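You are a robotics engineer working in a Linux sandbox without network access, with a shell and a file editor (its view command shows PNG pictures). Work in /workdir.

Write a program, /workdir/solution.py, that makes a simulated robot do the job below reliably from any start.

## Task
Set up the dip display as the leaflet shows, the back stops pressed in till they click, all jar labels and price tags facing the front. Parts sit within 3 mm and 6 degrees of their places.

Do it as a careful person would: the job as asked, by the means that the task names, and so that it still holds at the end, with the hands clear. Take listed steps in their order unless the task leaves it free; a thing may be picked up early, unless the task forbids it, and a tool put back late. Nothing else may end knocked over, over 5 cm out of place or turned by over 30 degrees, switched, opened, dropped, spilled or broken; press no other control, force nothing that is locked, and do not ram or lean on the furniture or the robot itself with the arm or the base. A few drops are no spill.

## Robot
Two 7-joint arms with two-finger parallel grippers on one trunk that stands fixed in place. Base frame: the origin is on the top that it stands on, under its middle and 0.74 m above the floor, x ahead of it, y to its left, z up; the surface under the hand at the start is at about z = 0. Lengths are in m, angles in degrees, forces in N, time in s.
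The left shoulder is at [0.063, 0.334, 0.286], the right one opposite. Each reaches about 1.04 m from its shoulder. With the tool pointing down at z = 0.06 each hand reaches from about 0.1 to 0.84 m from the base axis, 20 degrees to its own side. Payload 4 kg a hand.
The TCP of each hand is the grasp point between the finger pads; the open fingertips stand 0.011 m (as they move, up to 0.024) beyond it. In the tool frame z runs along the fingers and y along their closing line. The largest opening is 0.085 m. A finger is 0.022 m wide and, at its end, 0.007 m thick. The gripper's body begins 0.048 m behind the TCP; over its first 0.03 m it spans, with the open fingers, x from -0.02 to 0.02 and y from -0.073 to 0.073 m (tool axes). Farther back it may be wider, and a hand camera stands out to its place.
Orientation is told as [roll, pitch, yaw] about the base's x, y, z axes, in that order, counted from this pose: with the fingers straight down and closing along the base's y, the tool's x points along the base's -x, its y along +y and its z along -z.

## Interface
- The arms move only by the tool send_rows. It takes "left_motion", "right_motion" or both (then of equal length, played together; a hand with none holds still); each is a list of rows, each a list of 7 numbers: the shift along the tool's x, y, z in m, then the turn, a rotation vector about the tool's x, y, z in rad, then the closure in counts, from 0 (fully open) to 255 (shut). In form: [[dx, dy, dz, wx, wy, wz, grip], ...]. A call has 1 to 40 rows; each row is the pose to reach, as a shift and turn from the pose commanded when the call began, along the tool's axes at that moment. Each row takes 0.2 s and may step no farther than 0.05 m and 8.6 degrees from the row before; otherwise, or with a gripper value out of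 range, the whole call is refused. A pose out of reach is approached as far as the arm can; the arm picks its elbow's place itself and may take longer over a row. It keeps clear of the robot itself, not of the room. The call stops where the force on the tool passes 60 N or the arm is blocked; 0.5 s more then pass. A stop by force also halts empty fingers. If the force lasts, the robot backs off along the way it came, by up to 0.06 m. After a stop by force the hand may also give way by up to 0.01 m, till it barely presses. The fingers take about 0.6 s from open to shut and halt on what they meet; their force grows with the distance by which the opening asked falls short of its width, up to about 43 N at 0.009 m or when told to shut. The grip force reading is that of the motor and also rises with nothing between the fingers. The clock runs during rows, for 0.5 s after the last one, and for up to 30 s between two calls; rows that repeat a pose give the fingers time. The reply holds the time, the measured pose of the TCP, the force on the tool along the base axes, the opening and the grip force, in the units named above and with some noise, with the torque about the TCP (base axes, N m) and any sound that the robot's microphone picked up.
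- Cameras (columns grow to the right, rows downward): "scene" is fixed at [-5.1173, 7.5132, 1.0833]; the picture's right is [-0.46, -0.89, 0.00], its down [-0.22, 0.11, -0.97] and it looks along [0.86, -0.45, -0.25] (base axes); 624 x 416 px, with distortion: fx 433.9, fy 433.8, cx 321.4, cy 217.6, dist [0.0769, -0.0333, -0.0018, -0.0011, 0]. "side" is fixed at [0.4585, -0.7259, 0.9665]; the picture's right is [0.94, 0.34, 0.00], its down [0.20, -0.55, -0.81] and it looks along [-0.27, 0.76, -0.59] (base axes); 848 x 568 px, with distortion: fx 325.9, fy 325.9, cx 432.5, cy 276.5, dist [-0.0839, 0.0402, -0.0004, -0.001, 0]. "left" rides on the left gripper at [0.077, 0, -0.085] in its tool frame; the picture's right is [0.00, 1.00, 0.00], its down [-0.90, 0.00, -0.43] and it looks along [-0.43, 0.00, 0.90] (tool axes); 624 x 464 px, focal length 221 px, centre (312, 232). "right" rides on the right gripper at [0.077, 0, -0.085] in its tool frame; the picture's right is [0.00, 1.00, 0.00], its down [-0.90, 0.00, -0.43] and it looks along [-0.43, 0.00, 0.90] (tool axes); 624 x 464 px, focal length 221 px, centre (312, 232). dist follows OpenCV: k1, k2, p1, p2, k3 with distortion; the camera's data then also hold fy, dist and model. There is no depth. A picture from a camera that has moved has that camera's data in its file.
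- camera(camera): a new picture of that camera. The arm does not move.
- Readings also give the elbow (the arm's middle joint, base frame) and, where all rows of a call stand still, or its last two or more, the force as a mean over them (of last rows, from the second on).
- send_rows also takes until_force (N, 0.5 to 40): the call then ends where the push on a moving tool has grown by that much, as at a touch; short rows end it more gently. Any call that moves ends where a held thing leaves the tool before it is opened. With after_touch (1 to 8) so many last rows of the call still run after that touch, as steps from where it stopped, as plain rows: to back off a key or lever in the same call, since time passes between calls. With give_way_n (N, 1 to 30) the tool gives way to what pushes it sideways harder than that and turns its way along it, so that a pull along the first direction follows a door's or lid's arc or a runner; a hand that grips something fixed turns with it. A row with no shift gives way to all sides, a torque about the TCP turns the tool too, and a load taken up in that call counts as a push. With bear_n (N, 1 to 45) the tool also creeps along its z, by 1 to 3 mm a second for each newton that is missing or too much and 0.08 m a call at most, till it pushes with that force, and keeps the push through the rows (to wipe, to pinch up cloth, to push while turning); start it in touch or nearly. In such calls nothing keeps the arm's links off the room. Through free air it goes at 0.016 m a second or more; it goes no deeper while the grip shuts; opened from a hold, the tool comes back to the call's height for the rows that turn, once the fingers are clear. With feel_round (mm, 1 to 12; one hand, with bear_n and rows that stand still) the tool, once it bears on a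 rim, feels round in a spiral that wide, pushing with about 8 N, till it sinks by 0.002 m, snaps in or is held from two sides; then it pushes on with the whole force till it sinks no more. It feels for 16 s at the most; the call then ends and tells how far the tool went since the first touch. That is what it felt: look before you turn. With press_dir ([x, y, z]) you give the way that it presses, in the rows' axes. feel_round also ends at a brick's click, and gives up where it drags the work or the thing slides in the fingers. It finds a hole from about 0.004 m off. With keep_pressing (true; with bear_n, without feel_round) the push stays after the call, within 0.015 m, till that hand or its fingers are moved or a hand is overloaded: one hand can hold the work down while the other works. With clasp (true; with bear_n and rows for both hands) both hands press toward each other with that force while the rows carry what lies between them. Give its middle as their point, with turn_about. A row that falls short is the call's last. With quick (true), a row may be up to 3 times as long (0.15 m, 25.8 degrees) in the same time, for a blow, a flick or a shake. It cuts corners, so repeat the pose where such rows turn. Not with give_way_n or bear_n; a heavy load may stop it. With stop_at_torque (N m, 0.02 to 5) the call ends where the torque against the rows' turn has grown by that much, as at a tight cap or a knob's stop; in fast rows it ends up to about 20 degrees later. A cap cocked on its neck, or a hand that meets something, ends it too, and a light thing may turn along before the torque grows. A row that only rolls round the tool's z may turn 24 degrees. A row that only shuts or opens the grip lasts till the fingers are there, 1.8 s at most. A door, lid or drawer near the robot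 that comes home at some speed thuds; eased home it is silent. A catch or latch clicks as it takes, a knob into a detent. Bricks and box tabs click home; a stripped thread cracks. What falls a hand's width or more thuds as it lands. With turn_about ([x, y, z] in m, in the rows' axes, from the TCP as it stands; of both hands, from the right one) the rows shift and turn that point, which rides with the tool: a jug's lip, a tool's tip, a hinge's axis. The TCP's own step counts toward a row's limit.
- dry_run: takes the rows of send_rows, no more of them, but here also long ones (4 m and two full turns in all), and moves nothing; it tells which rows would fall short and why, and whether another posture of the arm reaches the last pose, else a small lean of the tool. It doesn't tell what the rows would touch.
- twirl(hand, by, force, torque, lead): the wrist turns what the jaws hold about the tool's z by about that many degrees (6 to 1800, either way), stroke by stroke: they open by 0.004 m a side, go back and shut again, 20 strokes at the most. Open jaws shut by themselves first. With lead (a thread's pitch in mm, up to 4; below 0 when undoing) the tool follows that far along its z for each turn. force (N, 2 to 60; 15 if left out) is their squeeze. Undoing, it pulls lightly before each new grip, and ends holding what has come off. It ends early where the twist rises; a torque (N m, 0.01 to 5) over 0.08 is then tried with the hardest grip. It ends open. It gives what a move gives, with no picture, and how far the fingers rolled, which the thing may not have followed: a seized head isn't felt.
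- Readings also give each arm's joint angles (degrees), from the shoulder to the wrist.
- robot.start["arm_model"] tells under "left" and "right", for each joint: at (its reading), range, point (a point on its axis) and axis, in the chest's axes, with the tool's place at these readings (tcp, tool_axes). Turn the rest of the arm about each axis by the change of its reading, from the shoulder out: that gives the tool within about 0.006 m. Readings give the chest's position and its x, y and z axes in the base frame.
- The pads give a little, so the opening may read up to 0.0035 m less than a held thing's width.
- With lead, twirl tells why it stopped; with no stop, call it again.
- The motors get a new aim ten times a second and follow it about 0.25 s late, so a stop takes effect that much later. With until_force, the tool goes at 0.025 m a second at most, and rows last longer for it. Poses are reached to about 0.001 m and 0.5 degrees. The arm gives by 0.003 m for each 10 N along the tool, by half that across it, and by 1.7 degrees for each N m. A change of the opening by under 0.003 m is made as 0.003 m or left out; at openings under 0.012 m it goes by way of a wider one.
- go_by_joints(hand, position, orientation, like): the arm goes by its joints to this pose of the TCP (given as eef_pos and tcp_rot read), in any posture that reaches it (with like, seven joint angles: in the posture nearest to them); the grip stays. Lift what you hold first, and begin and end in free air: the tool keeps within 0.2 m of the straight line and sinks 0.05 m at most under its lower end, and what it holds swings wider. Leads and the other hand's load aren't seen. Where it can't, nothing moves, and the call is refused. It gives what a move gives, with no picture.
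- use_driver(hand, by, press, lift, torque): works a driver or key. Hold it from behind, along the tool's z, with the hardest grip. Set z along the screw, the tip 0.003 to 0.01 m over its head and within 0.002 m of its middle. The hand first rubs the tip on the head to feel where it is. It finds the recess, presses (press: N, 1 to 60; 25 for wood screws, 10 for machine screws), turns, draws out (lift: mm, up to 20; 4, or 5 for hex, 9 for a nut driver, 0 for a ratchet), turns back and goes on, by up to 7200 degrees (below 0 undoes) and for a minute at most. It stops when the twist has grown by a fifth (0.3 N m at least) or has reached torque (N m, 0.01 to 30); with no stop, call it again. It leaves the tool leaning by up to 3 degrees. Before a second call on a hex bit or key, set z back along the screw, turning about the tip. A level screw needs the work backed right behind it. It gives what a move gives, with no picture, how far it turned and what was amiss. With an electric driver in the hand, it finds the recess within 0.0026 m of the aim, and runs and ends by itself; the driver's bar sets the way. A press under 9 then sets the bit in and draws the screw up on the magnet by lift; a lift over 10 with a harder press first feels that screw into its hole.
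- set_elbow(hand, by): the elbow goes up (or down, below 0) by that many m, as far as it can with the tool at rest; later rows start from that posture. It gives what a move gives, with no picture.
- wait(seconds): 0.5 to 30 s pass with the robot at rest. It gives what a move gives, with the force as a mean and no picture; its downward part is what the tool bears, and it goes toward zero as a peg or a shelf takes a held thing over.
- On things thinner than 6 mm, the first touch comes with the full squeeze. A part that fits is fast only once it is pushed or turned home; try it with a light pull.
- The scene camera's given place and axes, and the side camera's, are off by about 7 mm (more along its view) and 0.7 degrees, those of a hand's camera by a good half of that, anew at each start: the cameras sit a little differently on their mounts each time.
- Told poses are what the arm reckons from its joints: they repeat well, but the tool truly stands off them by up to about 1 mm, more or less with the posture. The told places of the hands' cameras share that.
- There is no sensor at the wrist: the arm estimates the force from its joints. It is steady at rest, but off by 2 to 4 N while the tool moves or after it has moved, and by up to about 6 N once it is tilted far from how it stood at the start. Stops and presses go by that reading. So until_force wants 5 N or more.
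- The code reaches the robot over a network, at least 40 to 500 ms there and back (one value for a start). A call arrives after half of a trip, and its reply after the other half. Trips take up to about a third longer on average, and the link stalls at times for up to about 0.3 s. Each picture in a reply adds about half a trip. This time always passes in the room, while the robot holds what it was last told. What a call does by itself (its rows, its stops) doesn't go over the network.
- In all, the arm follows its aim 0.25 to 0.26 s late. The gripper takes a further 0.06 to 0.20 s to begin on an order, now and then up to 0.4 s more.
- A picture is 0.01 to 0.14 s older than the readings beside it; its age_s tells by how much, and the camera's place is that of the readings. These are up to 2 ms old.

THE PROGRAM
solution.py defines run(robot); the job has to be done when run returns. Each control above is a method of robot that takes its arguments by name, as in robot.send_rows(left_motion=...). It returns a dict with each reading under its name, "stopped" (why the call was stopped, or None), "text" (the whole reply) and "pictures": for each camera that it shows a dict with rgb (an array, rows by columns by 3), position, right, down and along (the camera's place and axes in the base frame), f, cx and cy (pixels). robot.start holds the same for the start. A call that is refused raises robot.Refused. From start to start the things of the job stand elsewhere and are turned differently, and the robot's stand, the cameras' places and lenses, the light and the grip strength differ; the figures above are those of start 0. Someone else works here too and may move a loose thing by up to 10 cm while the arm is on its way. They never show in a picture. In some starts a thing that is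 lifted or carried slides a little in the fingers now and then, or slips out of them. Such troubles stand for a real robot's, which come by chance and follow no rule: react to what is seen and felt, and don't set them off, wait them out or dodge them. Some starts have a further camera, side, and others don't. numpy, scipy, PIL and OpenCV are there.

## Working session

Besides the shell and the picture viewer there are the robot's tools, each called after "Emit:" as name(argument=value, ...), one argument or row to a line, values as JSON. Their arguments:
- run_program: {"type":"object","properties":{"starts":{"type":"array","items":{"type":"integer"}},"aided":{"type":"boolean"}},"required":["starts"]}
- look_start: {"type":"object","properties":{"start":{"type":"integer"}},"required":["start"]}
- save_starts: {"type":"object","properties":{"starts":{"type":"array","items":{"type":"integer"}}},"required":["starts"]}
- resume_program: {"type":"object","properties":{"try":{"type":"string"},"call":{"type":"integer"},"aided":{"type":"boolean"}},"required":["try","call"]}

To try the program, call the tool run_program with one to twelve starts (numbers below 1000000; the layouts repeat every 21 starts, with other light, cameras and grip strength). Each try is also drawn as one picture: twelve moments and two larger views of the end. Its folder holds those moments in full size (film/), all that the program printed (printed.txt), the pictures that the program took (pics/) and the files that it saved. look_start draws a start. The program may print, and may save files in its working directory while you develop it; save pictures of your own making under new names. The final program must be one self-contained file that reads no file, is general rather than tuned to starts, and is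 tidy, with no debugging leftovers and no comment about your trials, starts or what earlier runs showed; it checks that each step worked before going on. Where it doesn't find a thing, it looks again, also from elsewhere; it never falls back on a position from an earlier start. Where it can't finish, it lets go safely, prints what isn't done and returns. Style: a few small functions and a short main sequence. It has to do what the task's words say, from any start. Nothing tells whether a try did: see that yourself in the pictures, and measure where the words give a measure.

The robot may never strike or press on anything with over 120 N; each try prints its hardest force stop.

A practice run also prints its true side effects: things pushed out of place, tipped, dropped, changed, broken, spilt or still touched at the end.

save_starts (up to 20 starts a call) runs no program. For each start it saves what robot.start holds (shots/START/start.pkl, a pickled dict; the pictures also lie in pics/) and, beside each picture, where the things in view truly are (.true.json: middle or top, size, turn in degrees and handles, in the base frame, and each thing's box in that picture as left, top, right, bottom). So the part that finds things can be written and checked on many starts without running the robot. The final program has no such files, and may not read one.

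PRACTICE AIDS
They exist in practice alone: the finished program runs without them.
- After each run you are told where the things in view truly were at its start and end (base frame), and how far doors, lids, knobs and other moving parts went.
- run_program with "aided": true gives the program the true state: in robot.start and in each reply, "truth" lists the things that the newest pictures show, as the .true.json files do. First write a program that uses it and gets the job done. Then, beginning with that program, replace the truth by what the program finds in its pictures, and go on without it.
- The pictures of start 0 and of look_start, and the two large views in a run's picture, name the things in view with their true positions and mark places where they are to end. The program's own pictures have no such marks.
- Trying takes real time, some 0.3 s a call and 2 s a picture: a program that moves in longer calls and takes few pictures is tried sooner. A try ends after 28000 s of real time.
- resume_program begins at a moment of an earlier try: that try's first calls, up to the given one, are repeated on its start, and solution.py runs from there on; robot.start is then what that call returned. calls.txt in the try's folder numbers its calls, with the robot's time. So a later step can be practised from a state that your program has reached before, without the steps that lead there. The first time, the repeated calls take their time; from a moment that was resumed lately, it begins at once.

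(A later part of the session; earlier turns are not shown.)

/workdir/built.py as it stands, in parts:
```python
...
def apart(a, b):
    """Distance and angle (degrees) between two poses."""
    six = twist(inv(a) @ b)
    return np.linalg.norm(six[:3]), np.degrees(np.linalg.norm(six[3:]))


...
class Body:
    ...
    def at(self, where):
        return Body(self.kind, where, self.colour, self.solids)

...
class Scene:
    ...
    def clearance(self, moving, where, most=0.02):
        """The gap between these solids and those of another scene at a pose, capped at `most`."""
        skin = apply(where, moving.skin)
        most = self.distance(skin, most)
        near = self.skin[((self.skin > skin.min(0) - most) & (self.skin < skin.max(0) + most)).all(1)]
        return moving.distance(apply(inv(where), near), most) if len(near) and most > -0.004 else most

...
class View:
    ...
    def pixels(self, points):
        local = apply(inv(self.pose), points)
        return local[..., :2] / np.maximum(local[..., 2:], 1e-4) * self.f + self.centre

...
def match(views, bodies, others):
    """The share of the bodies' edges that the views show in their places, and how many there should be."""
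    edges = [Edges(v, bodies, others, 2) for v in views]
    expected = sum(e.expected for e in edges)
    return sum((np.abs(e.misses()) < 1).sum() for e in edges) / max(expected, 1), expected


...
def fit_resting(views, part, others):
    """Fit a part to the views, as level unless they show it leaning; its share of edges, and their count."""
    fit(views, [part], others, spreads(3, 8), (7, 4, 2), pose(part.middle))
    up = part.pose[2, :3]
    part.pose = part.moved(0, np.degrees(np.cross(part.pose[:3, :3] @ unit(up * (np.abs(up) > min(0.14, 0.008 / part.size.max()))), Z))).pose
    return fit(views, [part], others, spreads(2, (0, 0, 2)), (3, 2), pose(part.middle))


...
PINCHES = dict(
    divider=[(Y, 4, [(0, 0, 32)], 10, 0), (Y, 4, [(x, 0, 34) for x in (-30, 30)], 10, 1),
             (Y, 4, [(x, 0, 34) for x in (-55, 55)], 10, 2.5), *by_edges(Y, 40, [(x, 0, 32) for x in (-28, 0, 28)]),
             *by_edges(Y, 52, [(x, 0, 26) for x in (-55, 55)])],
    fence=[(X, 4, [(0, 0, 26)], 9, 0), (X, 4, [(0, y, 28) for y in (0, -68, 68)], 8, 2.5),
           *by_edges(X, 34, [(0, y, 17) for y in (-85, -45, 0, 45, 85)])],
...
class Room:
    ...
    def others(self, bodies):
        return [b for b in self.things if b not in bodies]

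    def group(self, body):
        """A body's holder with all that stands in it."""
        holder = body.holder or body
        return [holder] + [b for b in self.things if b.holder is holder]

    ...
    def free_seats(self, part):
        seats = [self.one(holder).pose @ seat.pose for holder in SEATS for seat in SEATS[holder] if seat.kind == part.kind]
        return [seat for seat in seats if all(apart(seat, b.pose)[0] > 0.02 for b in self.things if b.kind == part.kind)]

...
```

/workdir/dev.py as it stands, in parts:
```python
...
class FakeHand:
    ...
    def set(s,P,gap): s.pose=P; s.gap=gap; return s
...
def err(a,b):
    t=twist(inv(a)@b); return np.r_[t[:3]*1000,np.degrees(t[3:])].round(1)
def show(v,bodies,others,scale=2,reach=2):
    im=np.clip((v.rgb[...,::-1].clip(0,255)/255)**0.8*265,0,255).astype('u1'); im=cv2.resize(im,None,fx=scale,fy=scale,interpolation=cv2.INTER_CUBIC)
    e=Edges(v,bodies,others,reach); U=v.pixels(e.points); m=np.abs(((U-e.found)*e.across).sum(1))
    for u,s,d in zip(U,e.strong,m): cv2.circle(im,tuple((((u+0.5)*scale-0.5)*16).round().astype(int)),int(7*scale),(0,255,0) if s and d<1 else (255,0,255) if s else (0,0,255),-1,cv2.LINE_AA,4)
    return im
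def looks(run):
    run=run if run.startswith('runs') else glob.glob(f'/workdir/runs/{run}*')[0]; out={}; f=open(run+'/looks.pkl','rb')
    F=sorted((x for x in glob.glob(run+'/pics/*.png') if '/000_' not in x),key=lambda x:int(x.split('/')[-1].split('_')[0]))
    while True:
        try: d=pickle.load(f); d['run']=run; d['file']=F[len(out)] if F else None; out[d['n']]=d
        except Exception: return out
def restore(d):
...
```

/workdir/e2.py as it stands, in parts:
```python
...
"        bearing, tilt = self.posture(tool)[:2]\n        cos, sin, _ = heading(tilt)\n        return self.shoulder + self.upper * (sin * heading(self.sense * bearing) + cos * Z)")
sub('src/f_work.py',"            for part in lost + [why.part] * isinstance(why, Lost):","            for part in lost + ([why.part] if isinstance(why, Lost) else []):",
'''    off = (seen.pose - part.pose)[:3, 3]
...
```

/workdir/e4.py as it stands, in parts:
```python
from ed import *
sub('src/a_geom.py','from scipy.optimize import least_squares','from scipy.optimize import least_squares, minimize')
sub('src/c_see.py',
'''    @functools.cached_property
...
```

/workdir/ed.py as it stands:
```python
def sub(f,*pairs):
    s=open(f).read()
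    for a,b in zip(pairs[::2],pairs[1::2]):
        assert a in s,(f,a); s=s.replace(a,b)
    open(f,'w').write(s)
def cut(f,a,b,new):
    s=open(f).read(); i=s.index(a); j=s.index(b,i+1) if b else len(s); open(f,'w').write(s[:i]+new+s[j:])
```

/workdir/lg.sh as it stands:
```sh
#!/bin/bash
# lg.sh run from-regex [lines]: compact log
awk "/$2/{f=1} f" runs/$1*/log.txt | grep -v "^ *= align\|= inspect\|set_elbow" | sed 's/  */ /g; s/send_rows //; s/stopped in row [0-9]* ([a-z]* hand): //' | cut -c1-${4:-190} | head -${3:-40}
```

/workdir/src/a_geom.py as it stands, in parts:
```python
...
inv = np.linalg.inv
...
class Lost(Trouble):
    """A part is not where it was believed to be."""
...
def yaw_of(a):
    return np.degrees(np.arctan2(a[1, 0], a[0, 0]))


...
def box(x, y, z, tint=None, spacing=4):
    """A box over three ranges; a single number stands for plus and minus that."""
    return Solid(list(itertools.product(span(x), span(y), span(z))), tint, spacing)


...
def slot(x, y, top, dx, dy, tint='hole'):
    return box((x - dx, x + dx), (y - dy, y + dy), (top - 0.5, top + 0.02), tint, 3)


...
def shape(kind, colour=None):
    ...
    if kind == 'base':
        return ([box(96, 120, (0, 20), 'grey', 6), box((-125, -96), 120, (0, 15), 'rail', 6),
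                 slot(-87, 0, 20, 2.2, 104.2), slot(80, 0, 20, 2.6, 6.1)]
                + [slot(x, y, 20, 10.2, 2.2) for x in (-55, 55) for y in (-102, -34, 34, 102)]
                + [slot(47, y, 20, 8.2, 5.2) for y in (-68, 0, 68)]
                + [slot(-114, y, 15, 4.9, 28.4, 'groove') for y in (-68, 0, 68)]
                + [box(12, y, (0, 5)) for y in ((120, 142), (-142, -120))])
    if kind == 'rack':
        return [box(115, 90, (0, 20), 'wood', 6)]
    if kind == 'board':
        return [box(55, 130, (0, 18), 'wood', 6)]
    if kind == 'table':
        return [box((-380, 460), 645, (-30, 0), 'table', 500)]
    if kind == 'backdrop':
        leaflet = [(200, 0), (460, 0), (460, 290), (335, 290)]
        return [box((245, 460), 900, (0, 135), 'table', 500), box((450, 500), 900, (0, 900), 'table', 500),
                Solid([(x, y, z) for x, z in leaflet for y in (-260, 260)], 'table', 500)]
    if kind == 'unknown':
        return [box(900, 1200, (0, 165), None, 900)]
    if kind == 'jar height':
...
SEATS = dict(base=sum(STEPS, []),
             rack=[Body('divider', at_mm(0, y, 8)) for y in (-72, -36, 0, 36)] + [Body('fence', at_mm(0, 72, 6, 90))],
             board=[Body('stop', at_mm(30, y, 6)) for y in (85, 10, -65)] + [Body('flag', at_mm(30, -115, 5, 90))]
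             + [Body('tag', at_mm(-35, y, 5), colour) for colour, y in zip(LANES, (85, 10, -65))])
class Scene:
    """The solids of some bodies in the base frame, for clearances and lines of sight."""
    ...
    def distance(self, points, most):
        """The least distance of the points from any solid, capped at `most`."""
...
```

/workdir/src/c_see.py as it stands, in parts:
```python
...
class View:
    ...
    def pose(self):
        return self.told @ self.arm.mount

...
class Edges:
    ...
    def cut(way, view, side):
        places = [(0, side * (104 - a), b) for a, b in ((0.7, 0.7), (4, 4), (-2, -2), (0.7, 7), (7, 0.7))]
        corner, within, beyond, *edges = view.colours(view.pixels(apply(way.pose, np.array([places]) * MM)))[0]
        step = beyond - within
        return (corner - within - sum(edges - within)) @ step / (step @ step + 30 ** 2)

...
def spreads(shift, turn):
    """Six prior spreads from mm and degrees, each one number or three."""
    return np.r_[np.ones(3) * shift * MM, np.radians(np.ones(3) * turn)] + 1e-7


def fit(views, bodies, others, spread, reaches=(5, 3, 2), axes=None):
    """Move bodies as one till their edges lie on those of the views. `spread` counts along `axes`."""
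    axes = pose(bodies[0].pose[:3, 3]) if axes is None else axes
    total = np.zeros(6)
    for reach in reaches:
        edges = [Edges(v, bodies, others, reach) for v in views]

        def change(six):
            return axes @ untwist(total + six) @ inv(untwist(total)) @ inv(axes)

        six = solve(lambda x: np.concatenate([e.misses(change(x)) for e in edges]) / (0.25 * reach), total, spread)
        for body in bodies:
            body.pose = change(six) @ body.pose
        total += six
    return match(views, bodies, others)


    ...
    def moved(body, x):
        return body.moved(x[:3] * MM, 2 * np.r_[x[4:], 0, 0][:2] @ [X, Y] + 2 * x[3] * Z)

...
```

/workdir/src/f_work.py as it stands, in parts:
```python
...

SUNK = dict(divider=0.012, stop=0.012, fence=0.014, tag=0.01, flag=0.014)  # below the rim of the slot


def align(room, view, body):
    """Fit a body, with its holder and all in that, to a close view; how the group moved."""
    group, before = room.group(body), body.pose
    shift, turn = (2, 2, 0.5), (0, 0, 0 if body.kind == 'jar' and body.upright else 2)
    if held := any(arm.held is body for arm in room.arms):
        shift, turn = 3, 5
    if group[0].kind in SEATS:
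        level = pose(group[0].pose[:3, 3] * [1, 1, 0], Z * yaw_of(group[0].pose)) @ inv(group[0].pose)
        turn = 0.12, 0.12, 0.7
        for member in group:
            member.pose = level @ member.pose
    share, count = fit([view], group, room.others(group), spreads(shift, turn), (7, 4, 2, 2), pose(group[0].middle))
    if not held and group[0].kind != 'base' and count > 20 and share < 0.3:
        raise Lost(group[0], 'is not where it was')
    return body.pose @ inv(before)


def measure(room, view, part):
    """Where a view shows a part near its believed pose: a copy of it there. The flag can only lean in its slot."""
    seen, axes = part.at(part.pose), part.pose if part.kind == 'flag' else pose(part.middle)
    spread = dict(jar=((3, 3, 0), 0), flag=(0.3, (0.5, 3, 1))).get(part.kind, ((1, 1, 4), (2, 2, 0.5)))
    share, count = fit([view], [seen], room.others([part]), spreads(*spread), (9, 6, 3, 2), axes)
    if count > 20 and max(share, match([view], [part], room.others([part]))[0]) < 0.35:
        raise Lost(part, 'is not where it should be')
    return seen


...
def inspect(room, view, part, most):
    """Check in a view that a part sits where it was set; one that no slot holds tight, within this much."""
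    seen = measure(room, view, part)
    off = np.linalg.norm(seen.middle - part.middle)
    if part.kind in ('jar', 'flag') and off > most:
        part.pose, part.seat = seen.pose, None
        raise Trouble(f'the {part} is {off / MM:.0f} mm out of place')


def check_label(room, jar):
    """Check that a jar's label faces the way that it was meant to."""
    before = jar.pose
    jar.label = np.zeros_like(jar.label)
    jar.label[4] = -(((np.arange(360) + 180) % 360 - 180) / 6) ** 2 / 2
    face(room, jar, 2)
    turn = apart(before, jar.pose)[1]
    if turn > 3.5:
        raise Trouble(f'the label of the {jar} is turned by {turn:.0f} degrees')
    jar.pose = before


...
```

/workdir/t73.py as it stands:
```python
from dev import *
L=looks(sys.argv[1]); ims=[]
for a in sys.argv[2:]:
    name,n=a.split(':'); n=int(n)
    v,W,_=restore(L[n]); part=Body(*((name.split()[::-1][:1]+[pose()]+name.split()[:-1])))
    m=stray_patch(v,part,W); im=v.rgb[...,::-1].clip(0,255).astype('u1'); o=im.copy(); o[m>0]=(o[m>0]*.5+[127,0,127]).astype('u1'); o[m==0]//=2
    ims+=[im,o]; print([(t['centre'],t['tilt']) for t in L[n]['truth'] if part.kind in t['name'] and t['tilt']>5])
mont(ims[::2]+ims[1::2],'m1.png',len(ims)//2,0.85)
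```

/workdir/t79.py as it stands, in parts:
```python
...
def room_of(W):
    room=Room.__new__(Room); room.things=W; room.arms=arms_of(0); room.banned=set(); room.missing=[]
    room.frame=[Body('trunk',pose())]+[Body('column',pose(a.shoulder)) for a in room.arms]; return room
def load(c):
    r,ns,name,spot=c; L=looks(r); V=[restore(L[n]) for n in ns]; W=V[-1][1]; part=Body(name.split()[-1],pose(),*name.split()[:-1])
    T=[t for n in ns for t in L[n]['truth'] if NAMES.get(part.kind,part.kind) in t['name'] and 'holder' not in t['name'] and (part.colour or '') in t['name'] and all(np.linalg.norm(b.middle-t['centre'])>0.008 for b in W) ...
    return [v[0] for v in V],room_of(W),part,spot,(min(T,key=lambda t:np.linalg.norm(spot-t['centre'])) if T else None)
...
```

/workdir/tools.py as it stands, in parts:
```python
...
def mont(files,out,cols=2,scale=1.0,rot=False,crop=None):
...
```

```bash
cd /workdir; cat > e9.py <<'EOF'
from ed import *
sub('src/a_geom.py',
"""        return [box(115, 90, (0, 20), 'wood', 6)]
""",
"""        return ([box(115, 90, (0, 20), 'wood', 6), slot(0, 72, 20, 104.4, 2.3)]
                + [slot(x, y, 20, 10.7, 2.3) for x in (-55, 55) for y in (-72, -36, 0, 36)])
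""",
"""        return [box(55, 130, (0, 18), 'wood', 6)]
""",
"""        return ([box(56, 130, (0, 18), 'wood', 6)]
                + [slot(x, y, 18, *half) for x, half in ((-35, (5.1, 28.8)), (30, (8.7, 5.7))) for y in (85, 10, -65)])
""")
cut('src/f_work.py','def align(','def measure(','''def align(room, view, body):
    """Fit a body, or its holder with all that sits tight in that, to a close view; how it moved."""
    main, *members = room.group(body)
    firm, before = [main] + [b for b in members if b.kind not in LOOSE], main.pose
    shift, turn = (2, 2, 0.5), (0, 0, 0 if body.kind == 'jar' and body.upright else 2)
    if held := any(arm.held is body for arm in room.arms):
        shift, turn = 3, 5
    if main.kind in SEATS:
        turn = 0.12, 0.12, 0.7
        displace(firm, pose(before[:3, 3] * [1, 1, 0], Z * yaw_of(before)) @ inv(before))
    share, count = fit([view], firm, room.others(firm), spreads(shift, turn), (7, 4, 2, 2), pose(main.middle))
    displace(set(members) - set(firm), main.pose @ inv(before))
    if not held and main.kind != 'base' and count > 20 and share < 0.3:
        raise Lost(main, 'is not where it was')
    return main.pose @ inv(before)


''')
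sub('src/f_work.py',"below the rim of the slot\n","below the rim of the slot\nLOOSE = ('jar', 'flag')  # no slot holds these tight\n",
"if part.kind in ('jar', 'flag') and off > most","if part.kind in LOOSE and off > most",
"one that no slot holds tight, within this much","a loose one, within this much")
sub('src/c_see.py',"""        for body in bodies:
            body.pose = change(six) @ body.pose
""","""        displace(bodies, change(six))
""","""def fit(views,""","""def displace(bodies, change):
    for body in bodies:
        body.pose = change @ body.pose


def fit(views,""")
EOF
python e9.py; cat > t81.py <<'EOF'
# picks against the part's truth
from dev import *
from t79 import room_of
import multiprocessing as mp
def one(r):
    L=looks(r); out=[]
    for n,d in L.items():
        if d['who'] not in('pick',): continue
        v,W,held=restore(d); p=d['pose'][:3,3]+d['pose'][:3,2]*0.06
        near=min((b for b in W if b.kind in PINCHES),key=lambda b:Scene([b]).distance(p[None],0.1)); H=near.holder
        if not H: continue
        T=[t for t in d['truth'] if near.kind in t['name'] and np.linalg.norm(t['centre']-near.middle)<0.01]
        if not T: continue
        t=T[0]['centre']; res={'before':(near.middle-t)@H.pose[:3,:3]}; room=room_of(W)
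        try: align(room,v,near); res['now']=(near.middle-t)@H.pose[:3,:3]; res['meas']=(measure(room,v,near).middle-t)@H.pose[:3,:3]
        except Lost as e: print(r,n,e); continue
        out.append((r,n,near.kind,H.kind,res))
    return out
if __name__=='__main__':
    np.set_printoptions(suppress=True,linewidth=200,precision=1)
    with mp.Pool(2) as p: R=sum(p.map(one,sorted(glob.glob('runs/034*')+glob.glob('runs/036*'))),[])
    for key in sorted({x[2:4] for x in R}):
        S=[x for x in R if x[2:4]==key]; print(key,len(S),end=' ')
        for k in S[0][4]:
            e=np.array([x[4][k] for x in S])*1000
            print(f'| {k} {e.mean(0)} {e.std(0)}',end=' ')
        print()
    for x in R:
        if np.hypot(*x[4]['meas' if x[2]=='flag' else 'now'][:2])>0.002: print(x[:4],*[v*1000 for v in x[4].values()])
EOF
OMP_NUM_THREADS=1 timeout 570 python t81.py
```

```text
('divider', 'rack') 88 | before [ 0. -0.  0.] [0.5 0.5 0.2] | now [ 0.  -0.1  0. ] [0.5 0.6 0.2] | meas [ 0.7 -0.1  2.3] [0.7 0.6 1.8] 
('fence', 'rack') 22 | before [ 0.  0. -0.] [0.6 0.6 0.2] | now [-0.1 -0.  -0.1] [0.8 0.7 0.2] | meas [0.3 0.  1.9] [1.1 0.7 2.4] 
('flag', 'base') 5 | before [ 1.3  0.1 -1.4] [0.3 0.3 0.3] | now [ 1.1  0.1 -0.8] [0.6 0.5 0.2] | meas [ 0.9  0.2 -0.8] [0.7 0.6 0.2] 
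('flag', 'board') 18 | before [0.2 0.8 0.5] [1.2 1.3 0.7] | now [-0.2  0.7 -0.3] [0.5 0.5 0.4] | meas [ 0.   1.4 -0.4] [0.5 0.6 0.3] 
('jar', 'base') 9 | before [ 0.3 -0.1  0.1] [0.6 0.5 0.2] | now [ 0.1 -0.2  0.3] [0.5 0.4 0.1] | meas [ 0.3 -0.1  0.3] [0.5 0.4 0.1] 
('stop', 'board') 33 | before [ 0.3 -0.1  0.1] [0.6 0.6 0.3] | now [-0.3 -0.2 -0.2] [0.6 0.5 0.3] | meas [-0.8 -0.  -1.3] [0.8 0.5 1. ] 
('tag', 'base') 1 | before [-0.5  0.5 -0. ] [0. 0. 0.] | now [-0.7 -0.1 -0. ] [0. 0. 0.] | meas [-1.4  0.3 -0.7] [0. 0. 0.] 
('tag', 'board') 67 | before [ 0.4 -0.2  0.8] [0.7 0.9 0.5] | now [-0.  -0.  -0.1] [0.6 0.8 0.3] | meas [-0.2 -0.1 -0. ] [0.6 1.1 1.2] 
('runs/034_start201', 769, 'flag', 'board') [1.2 0.8 1. ] [-0.7  1.  -0.9] [ 0.1  2.1 -0.8]
('runs/036_start212', 829, 'flag', 'board') [-0.7  3.1  0.4] [-0.7  1.6 -0.6] [ 0.1  2.8 -0.6]
('runs/036_start218', 895, 'flag', 'board') [-0.4  1.4 -0.1] [-1.1  1.5 -0.8] [-1.   1.9 -0.7]
('runs/036_start219', 646, 'tag', 'board') [ 1.   1.3 -0. ] [ 0.1  2.5 -0.1] [0.9 3.4 2.4]
('runs/036_start219', 684, 'tag', 'board') [0.6 2.4 0.3] [ 0.6  2.3 -0.6] [ 0.6  2.3 -0.9]
```

```bash
cd /workdir; grep -h "label turn" runs/03[46]*/log.txt | sed 's/(array([^)]*), //; s/np.float64(//; s/)//g; s/,//g' | awk '{print $3, $4}' | sort -k2,2g | awk '{printf "%s/%s ", $1, $2}'; echo; ./lg.sh 036_start224 "> fill .*red jar@.-55" 60 200 | grep -v "measure [dfgy]"
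```

```text
3.0/-2.9 2.0/-2.0 3.0/-2.0 3.0/-2.0 0.0/-1.9 0.0/-1.9 1.0/-1.9 3.0/-1.9 0.0/-1.1 0.0/-1.1 1.0/-1.1 1.0/-1.1 1.0/-1.1 3.0/-1.1 0.0/-1.0 0.0/-1.0 0.0/-1.0 1.0/-1.0 1.0/-1.0 1.0/-1.0 1.0/-1.0 1.0/-1.0 1.0/-1.0 1.0/-1.0 1.0/-1.0 1.0/-1.0 2.0/-1.0 2.0/-1.0 2.0/-1.0 0.0/-0.9 0.0/-0.9 0.0/-0.9 1.0/-0.9 1.0/-0.9 1.0/-0.9 1.0/-0.9 1.0/-0.9 2.0/-0.9 0.0/-0.8 0.0/-0.8 1.0/-0.8 1.0/-0.8 1.0/-0.8 0.0/-0.2 0.0/-0.1 0.0/-0.1 0.0/-0.1 0.0/-0.1 1.0/-0.1 1.0/-0.1 1.0/-0.1 2.0/-0.1 2.0/-0.1 2.0/-0.1 2.0/-0.1 0.0/-0.0 0.0/-0.0 0.0/0.0 0.0/0.0 0.0/0.0 0.0/0.0 0.0/0.0 0.0/0.0 1.0/-0.0 1.0/-0.0 1.0/0.0 1.0/0.0 1.0/0.0 1.0/0.0 1.0/0.0 1.0/0.0 1.0/0.0 1.0/0.0 2.0/-0.0 2.0/-0.0 2.0/-0.0 2.0/-0.0 2.0/0.0 2.0/0.0 2.0/0.0 3.0/-0.0 3.0/0.0 0.0/0.1 0.0/0.1 0.0/0.1 0.0/0.1 0.0/0.1 0.0/0.1 1.0/0.1 1.0/0.1 1.0/0.1 1.0/0.1 1.0/0.1 2.0/0.1 2.0/0.1 0.0/0.2 0.0/0.2 1.0/0.2 1.0/0.2 1.0/0.2 1.0/0.2 1.0/0.9 1.0/0.9 2.0/0.9 2.0/0.9 0.0/1.0 0.0/1.0 0.0/1.0 1.0/1.0 1.0/1.0 1.0/1.0 1.0/1.0 1.0/1.0 1.0/1.0 1.0/1.0 1.0/1.0 2.0/1.0 2.0/1.0 2.0/1.0 2.0/1.0 2.0/1.0 5.0/1.0 0.0/1.1 1.0/1.1 1.0/1.1 1.0/1.1 2.0/1.1 3.0/2.1 
> fill #726 t=1200 red jar@[-55.5 68. 20. ]/0
 look #731 right (peek) red jar true-est [-0.2 -0. 0. ] yaw 15.5 tilt 0
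 = face red jar@[ 391.2 -672. -0. ]/-3 8 -> True (0.9s)
 = next_move red jar@[ 391.2 -672. -0. ]/67 [ 185.2 -181.7 20.6]/-0.0 -> 1.67 red jar@[ 391.2 -672. -0. ]/67 right grasp(w46 [ 5. 1. 82.] lean20) [ 185.2 -181.7 20.6]/-0.0 None (0.1s)
 > pick #731 t=1213 right red jar@[ 391.2 -672. -0. ]/67 grasp(w46 [ 5. 1. 82.] lean20)
 look #737 right (pick) red jar true-est [-0.2 -0. 0. ] yaw 1.5 tilt 0
 #739 t=1230 right 10 [ 392.4 -667.9 81.3] F [-1.7, -1.1, 1.4] gap 0.056 
 > put #744 t=1236 right [ 185.2 -181.7 20.6]/-0.0
 #748 t=1245 right 12 [ 194.8 -179.3 170.1] F [-0.2, -0.3, 1.6] gap 0.0452 
 look #749 right (put) red jar* true-est [-0.3 0.4 -0.8] yaw 3.9 tilt 2
 #754 t=1253 right 10 [ 190.7 -180.7 104.1] F [0.4, 0.3, -0.3] gap 0.0452 touch 
 look #757 right (fill) red jar true-est [ 0.8 -0.1 -0.3] yaw 5.1 tilt 0
 = measure red jar@[ 185.1 -182.1 19.8]/-0 -> red jar@[ 185.6 -182.2 19.8]/-0 (0.1s)
 look #761 right (peek) red jar true-est [ 0.7 -0. 0.2] yaw 5.1 tilt 0
 label turn 3.0 (array([ 0.7, -0. , 0.2]), np.float64(2.1), 0)
 = face red jar@[ 185.1 -182.1 19.8]/-0 2 -> True (1.9s)
> check #761 t=1263 
 look #764 right (peek) red jar true-est [ 0.7 -0. 0.2] yaw 5.1 tilt 0
 = measure red jar@[ 241.8 -182. 20.6]/0 -> red jar@[ 242.5 -180.8 20.6]/0 (0.1s)
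 = measure red jar@[ 184.8 -182. 21. ]/0 -> red jar@[ 185. -182.1 21. ]/0 (0.1s)
> fill #764 t=1267 green tag@[-114. -68. 5.]/0
 = next_move green tag@[ 67. -638.8 5.5]/22 [ 126.3 -318. 6.1]/0.0 -> 14.7 green tag@[ 67. -638.8 5.5]/22 right grasp(w9 [ 0. 0. 44.] lean1) [360. 240. 0.]/60.0 None (13.6s)
 > pick #764 t=1267 right green tag@[ 67. -638.8 5.5]/22 grasp(w9 [ 0. 0. 44.] lean1)
 #770 t=1295 right 12 [ 66.4 -637.6 93.9] F [-1.6, -0.7, 1.4] gap 0.0196 
 look #771 right (pick) green tag true-est [-2. -0.2 -0.5] yaw -0.0 tilt 0
 #773 t=1299 right 10 [ 65.7 -639.9 49.8] F [-1.6, -1.7, 2.5] gap 0.0196 
 > put #778 t=1305 right [360. 240. 0.]/60.0
 #779 dry right hand would fall short: row 24, 25, 26 (row 24: joint 6 at its end (1 is at the shoulder); short by 0.04 m and 1.0 degrees; a
 #780 dry right hand would fall short: row 24, 25, 26 (row 24: joint 6 at its end (1 is at the shoulder); short by 0.04 m and 1.0 degrees; a
 #781 dry right hand would fall short: row 24, 25, 26 (row 24: joint 6 at its end (1 is at the shoulder); short by 0.04 m and 1.0 degrees; a
 #782 dry right hand would fall short: row 25, 26 (row 25: joint 6 at its end (1 is at the shoulder); short by 0.029 m and 1.0 degrees; anot
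 #783 dry right hand would fall short: row 24, 25, 26 (row 24: joint 6 at its end (1 is at the shoulder); short by 0.04 m and 1.0 degrees; a
 > swing #783 t=1305 right [359.7 240.2 70.8]/-30.0 None <<run_path>.Scene object at 0x7f0a823001d0> <<run_path>.Scene object at 0x7f0a82300750>
 #786 t=1322 go_by_joints right [359.7 239.9 250.2] F [-1.2, 1.6, 1.7] gap 0.0088 
 #787 t=1330 right 12 [359.4 240.7 70.5] F [0.2, 0.9, 2.8] gap 0.0088 
 #792 t=1335 right 10 [359.5 240.1 49.2] F [-2.0, -1.3, -0.1] gap 0.0088 touch 
> find #794 t=1338 green tag@[360. 240. 0.]/60
 look #799 right (peek) 
 look #803 right (peek) 
 look #811 left (peek) 
 look #815 left (peek) 
 = resting [] green tag@[360. 240. 0.]/60 [356.3 237.7 33. ] -> green tag@[359.7 240.3 0.5]/60 (14.3s)
 look #818 left (peek) 
 look #821 left (peek) 
 = by_label [] green tag@[359.7 240.3 0.5]/60 -> green tag@[359.7 240.3 0.5]/60 (0.0s)
> fill #821 t=1396 green tag@[-114. -68. 5.]/0
 = next_move green tag@[359.7 240.3 0.5]/60 [ 126.3 -318. 6.1]/0.0 -> 6.31 green tag@[359.7 240.3 0.5]/60 left grasp(w56 [ 9. 1. 55.] lean24) [ 126.3 -318. 6.1]/0.0 None (1.9s)
 > pick #821 t=1396 left green tag@[359.7 240.3 0.5]/60 grasp(w56 [ 9. 1. 55.] lean24)
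 #825 t=1405 left 12 [370.7 264.6 96.3] F [-1.6, 1.0, 2.2] gap 0.0612 
 look #826 left (pick) green tag true-est [ 0.3 -0.2 -0.5] yaw 0.2 tilt 0
```

```bash
cd /workdir; sed -i 's/if turn > 3.5:/if turn > 2.5:/' src/f_work.py; grep -A7 "> find #725" runs/036_start216/log.txt | cut -c1-100;  grep -A7 "> find #345" runs/036_start213/log.txt | cut -c1-100; python - <<'EOF'
from dev import *
L=looks('036_start213')
for n in L:
    if 345<n<365: print(n,[t for t in L[n]['truth'] if 'fence' in t['name']])
EOF
python t73.py 036_start213 fence:349 fence:352 fence:355 2>&1 | tail -3
```

```text
> find #725 t=1179 green tag@[175.9 132.2   6.1]/-0
 look #730 right (peek) 
 look #733 right (peek) 
 look #736 right (peek) 
 look #739 right (peek) 
 = resting [] green tag@[175.9 132.2   6.1]/-0 [174.5 132.4  32.3] -> None (12.3s)
 look #746 left (sweep) 
 look #749 left (sweep) 
> find #345 t=497 fence@[188.7 557.6  31.1]/89
 look #350 left (peek) 
 look #353 left (peek) 
      #354 t=508 set_elbow left 0.022412721640590938 [195.6 647.4 228. ] F [0.0, -3.0, -1.8] gap 0.0
 look #357 left (peek) 
 look #360 left (peek) 
 = resting [] fence@[188.7 557.6  31.1]/89 [273.6 556.3  32.7] -> None (9.0s)
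 look #364 left (sweep) 
350 [{'name': 'front fence', 'centre': [0.189, 0.558, 0.023], 'size': [0.208, 0.004, 0.034], 'yaw': -1.0, 'tilt': 0, 'foot_top_z': [0.006, 0.04]}]
353 [{'name': 'front fence', 'centre': [0.189, 0.558, 0.023], 'size': [0.208, 0.004, 0.034], 'yaw': -1.0, 'tilt': 0, 'foot_top_z': [0.006, 0.04]}]
357 [{'name': 'front fence', 'centre': [0.189, 0.558, 0.023], 'size': [0.208, 0.004, 0.034], 'yaw': -1.0, 'tilt': 0, 'foot_top_z': [0.006, 0.04]}]
360 [{'name': 'front fence', 'centre': [0.189, 0.558, 0.023], 'size': [0.208, 0.004, 0.034], 'yaw': -1.0, 'tilt': 0, 'foot_top_z': [0.006, 0.04]}]
364 [{'name': 'front fence', 'centre': [0.189, 0.558, 0.023], 'size': [0.208, 0.004, 0.034], 'yaw': -1.0, 'tilt': 0, 'foot_top_z': [0.006, 0.04]}]
    v,W,_=restore(L[n]); part=Body(*((name.split()[::-1][:1]+[pose()]+name.split()[:-1])))
                  ~^^^
KeyError: 349
```

```bash
cd /workdir; cat > t84.py <<'EOF'
from dev import *
from t79 import load
ims=[]
for c in (('runs/036_start213',[353,357,360],'fence',np.array([.2736,.556,.03])),('runs/036_start216',[733,736,739],'green tag',np.array([.1745,.132,.03]))):
    V,room,part,spot,t=load(c); print(t)
    tops = Scene([b for b in room.things if b.holder or b.kind in ('table', *SEATS)]); O=room.others([room.one('backdrop')])
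    for seat in room.free_seats(part):
        if apart(seat,pose(spot))[0]<0.1:
            b=part.at(seat); print([match([v],[b],O) for v in V]); 
            for v in V:
                im=show(v,[b],O,3,3); u=(v.pixels(b.middle)*3).astype(int); h=330 if part.kind=='fence' else 110; im=np.pad(im,((h,h),(h,h),(0,0))); ims.append(cv2.resize(im[u[1]:u[1]+2*h,u[0]:u[0]+2*h],(560,560)))
            print(fit_resting(V,b,O),err(seat,b.pose),tops.clearance(Scene([b]),pose()))
mont(ims,'m1.png',3,1)
EOF
python t84.py
```

```text
{'name': 'front fence', 'centre': [0.189, 0.558, 0.023], 'size': [0.208, 0.004, 0.034], 'yaw': -1.0, 'tilt': 0, 'foot_top_z': [0.006, 0.04]}
[(np.float64(0.9576271186440678), np.int64(118)), (np.float64(0.9327731092436975), np.int64(119)), (np.float64(0.926829268292683), np.int64(123))]
(np.float64(0.9583333333333334), np.int64(360)) [ 0.  -1.   0.3 -0.  -0.   0.2] -0.008505090790030834
{'name': 'green price tag', 'centre': [0.176, 0.131, 0.031], 'size': [0.056, 0.009, 0.042], 'yaw': -90.0, 'tilt': 12, 'foot_top_z': [0.005, 0.057]}
[(np.float64(0.40298507462686567), np.int64(67)), (np.float64(0.6222222222222222), np.int64(135)), (np.float64(0.5255474452554745), np.int64(137))]
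(np.float64(0.927027027027027), np.int64(370)) [ -0.2  -5.3   4.8 -11.2  -0.6  -0.1] -0.007422779310707395
```

View /workdir/m1.png

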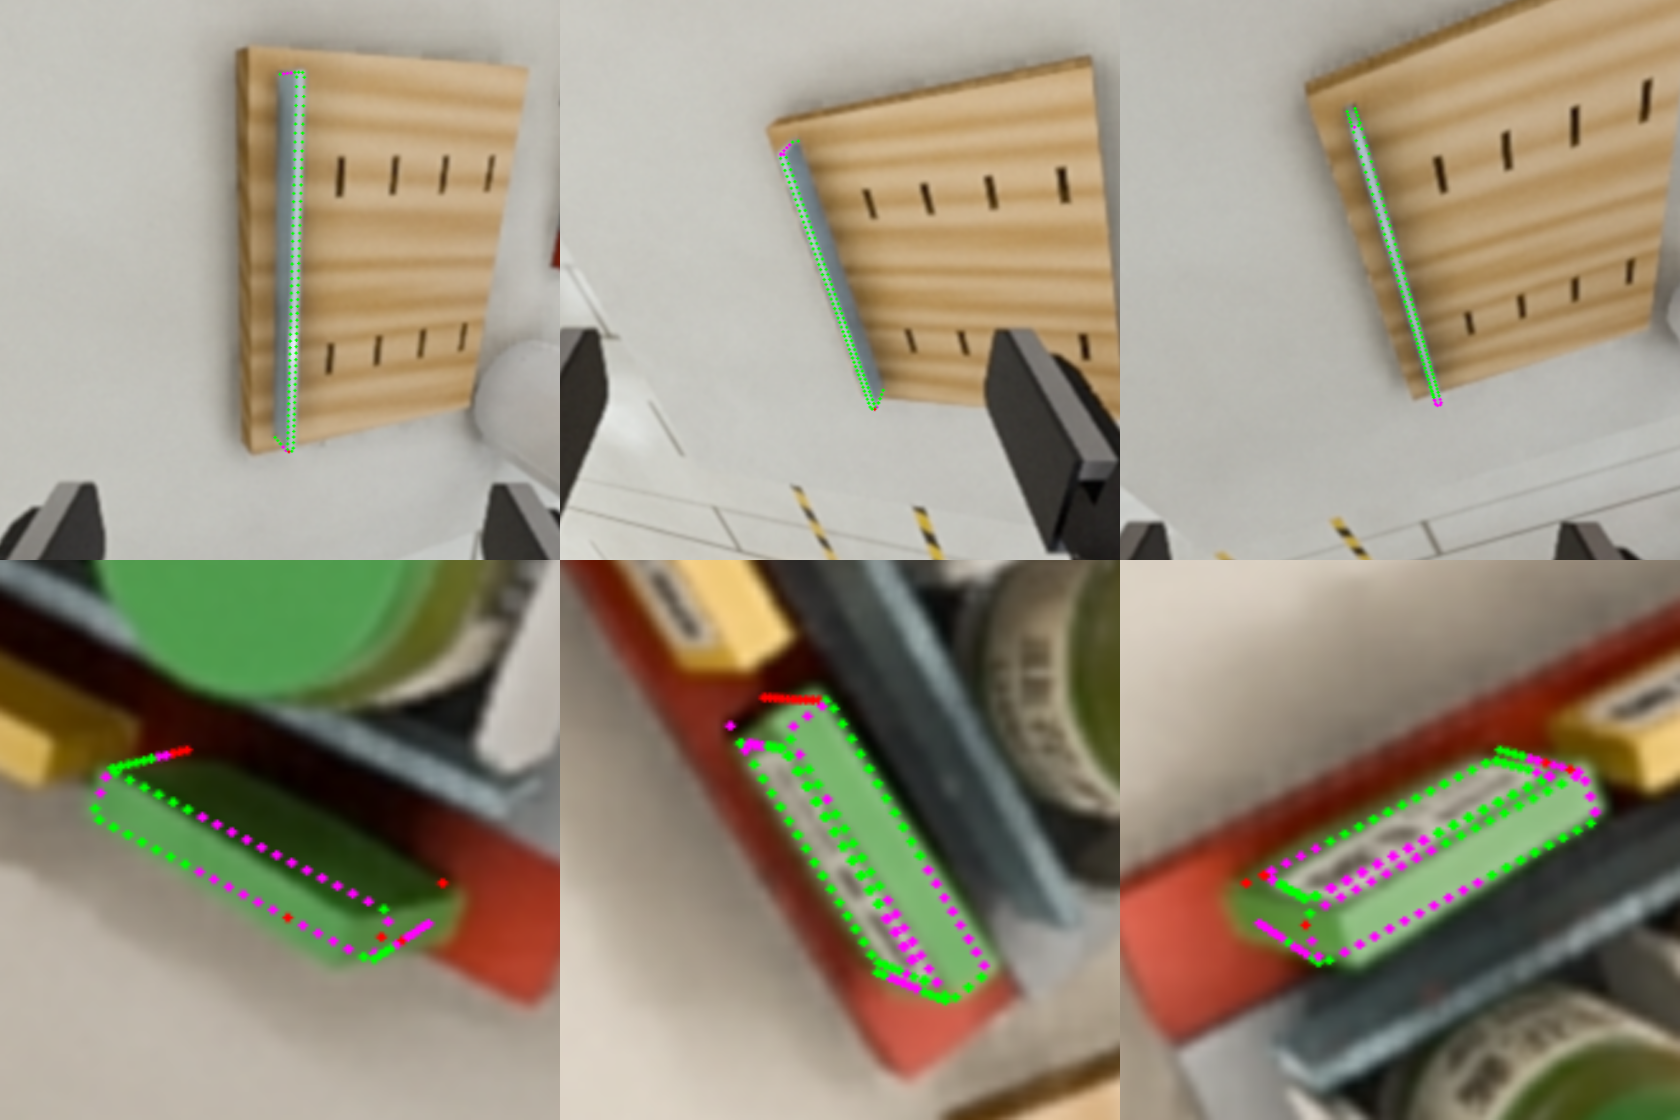

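```bash
cd /workdir && wc -l src/*.py && cat src/e_s_find.py
```

```text
  343 src/a_geom.py
  259 src/b_arm.py
  438 src/c_see.py
  225 src/d_plan.py
  157 src/e_room.py
   70 src/e_s_find.py
  360 src/f_work.py
 1852 total

    def resting(self, views, part, spot):
        """The part as it has most likely come to rest near a spot, or None."""
        def rated(trial):
            share, count = fit_resting(views, trial, self.others([self.one('backdrop')]))
            return count * (share - 0.4) * (abs(tops.clearance(Scene([trial]), pose())) < 0.006), trial

        tops = Scene([b for b in self.things if b.holder or b.kind in ('table', *SEATS)])
        maps = [stray_patch(view, part, self.things) for view in views]
        middle = patch_middle(views, maps, spot[:2] - 0.08, spot[:2] + 0.08)
        trials = [part.at(seat) for seat in self.free_seats(part) if apart(seat, pose(spot))[0] < 0.25]
        trials += lying_flat(views, maps, part, spot)
        trials += () if middle is None else outlines(views, maps, part, middle)
        worth, best = 10, None
        while (better := max(map(rated, trials), key=lambda option: option[0], default=(0, None)))[0] > worth:
            worth, best = better[0] + 10, better[1]
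            trials = shaken(best)
        return best

    def which_way(self, views, part):
        """The outline of a tag or of a fallen fence leaves open which way round it is: take a closer look."""
        if part.kind == 'tag':
            faces = [side * part.pose[:3, 0] for side in (-1, 1)]
            return by_label(views + [self.peek(part.middle, 0.22, along(part.middle, face)) for face in faces], part)
        if part.kind == 'fence' and abs(part.pose[2, 2]) < 0.9:
            ends, face = apply(part.pose, [(0, y, 0.017) for y in (-0.104, 0.104)]), part.pose[:3, 0] * np.sign(part.pose[2, 0])
            return by_chamfers([self.peek(end, 0.18, along(end, face)) for end in ends], part)
        return part.moved(0, 180 * part.pose[:3, 0]) if part.kind == 'fence' and part.pose[2, 2] < 0 else part

    def find(self, part):
        """Look for a part from several sides round the place where it was last, then everywhere."""
        aim = part.middle * [1, 1, 0]
        views, region = [self.peek(aim, 0.36, from_above(aim))], (aim[:2] - 0.2, aim[:2] + 0.2)
        for radius in (0.3, 0.22, 0.4, None):
            middle = patch_middle(views, [stray_patch(view, part, self.things) for view in views], *region)
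            aim, close = aim if middle is None else middle, []
            for _ in range(3):
                close.append(self.peek(aim, 0.26, from_above(aim, close, 30)))
            if found := self.resting(close, part, aim):
                found = self.which_way(close, found)
                if found.kind != 'jar' and found.upright and any(apart(s, found.pose)[0] < 0.003 for s in self.free_seats(found)):
                    found.holder = self.holder_at(found.pose)
                return self.things.append(found)
            if radius:
                views, region = self.sweep(radius, (-35, 15, 65)), self.region(0)
        raise Trouble(f'cannot find the {part}')

    def forget(self, thing):
        """Count a part, or a holder with all in it, as missing."""
        if thing in self.things:
            self.missing.append(self.group(thing) if thing.kind in SEATS else [thing])
            self.things = self.others(self.missing[-1])

    def refind(self):
        """Find again all that is missing."""
        while self.missing:
            thing, *_ = group = self.missing[0]
            if thing.kind in SEATS:
                view = self.peek(thing.middle, 0.3, from_above(thing.middle))
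                self.discover([view], [b.at(inv(thing.pose) @ b.pose) for b in group], YAWS)
            else:
                self.find(thing)
            self.missing.pop(0)

    def place_backdrop(self):
        """The cartons and the leaflet count as standing close behind the base, but not where a loose part is."""
        backdrop, parts = self.one('backdrop'), Scene([b for b in self.things if b.kind in PINCHES])
        backdrop.pose = self.one('table').pose
        while parts.clearance(Scene([backdrop]), pose(), MM) < 0:
            backdrop.pose = shifted(backdrop.pose, X * 0.005)
```

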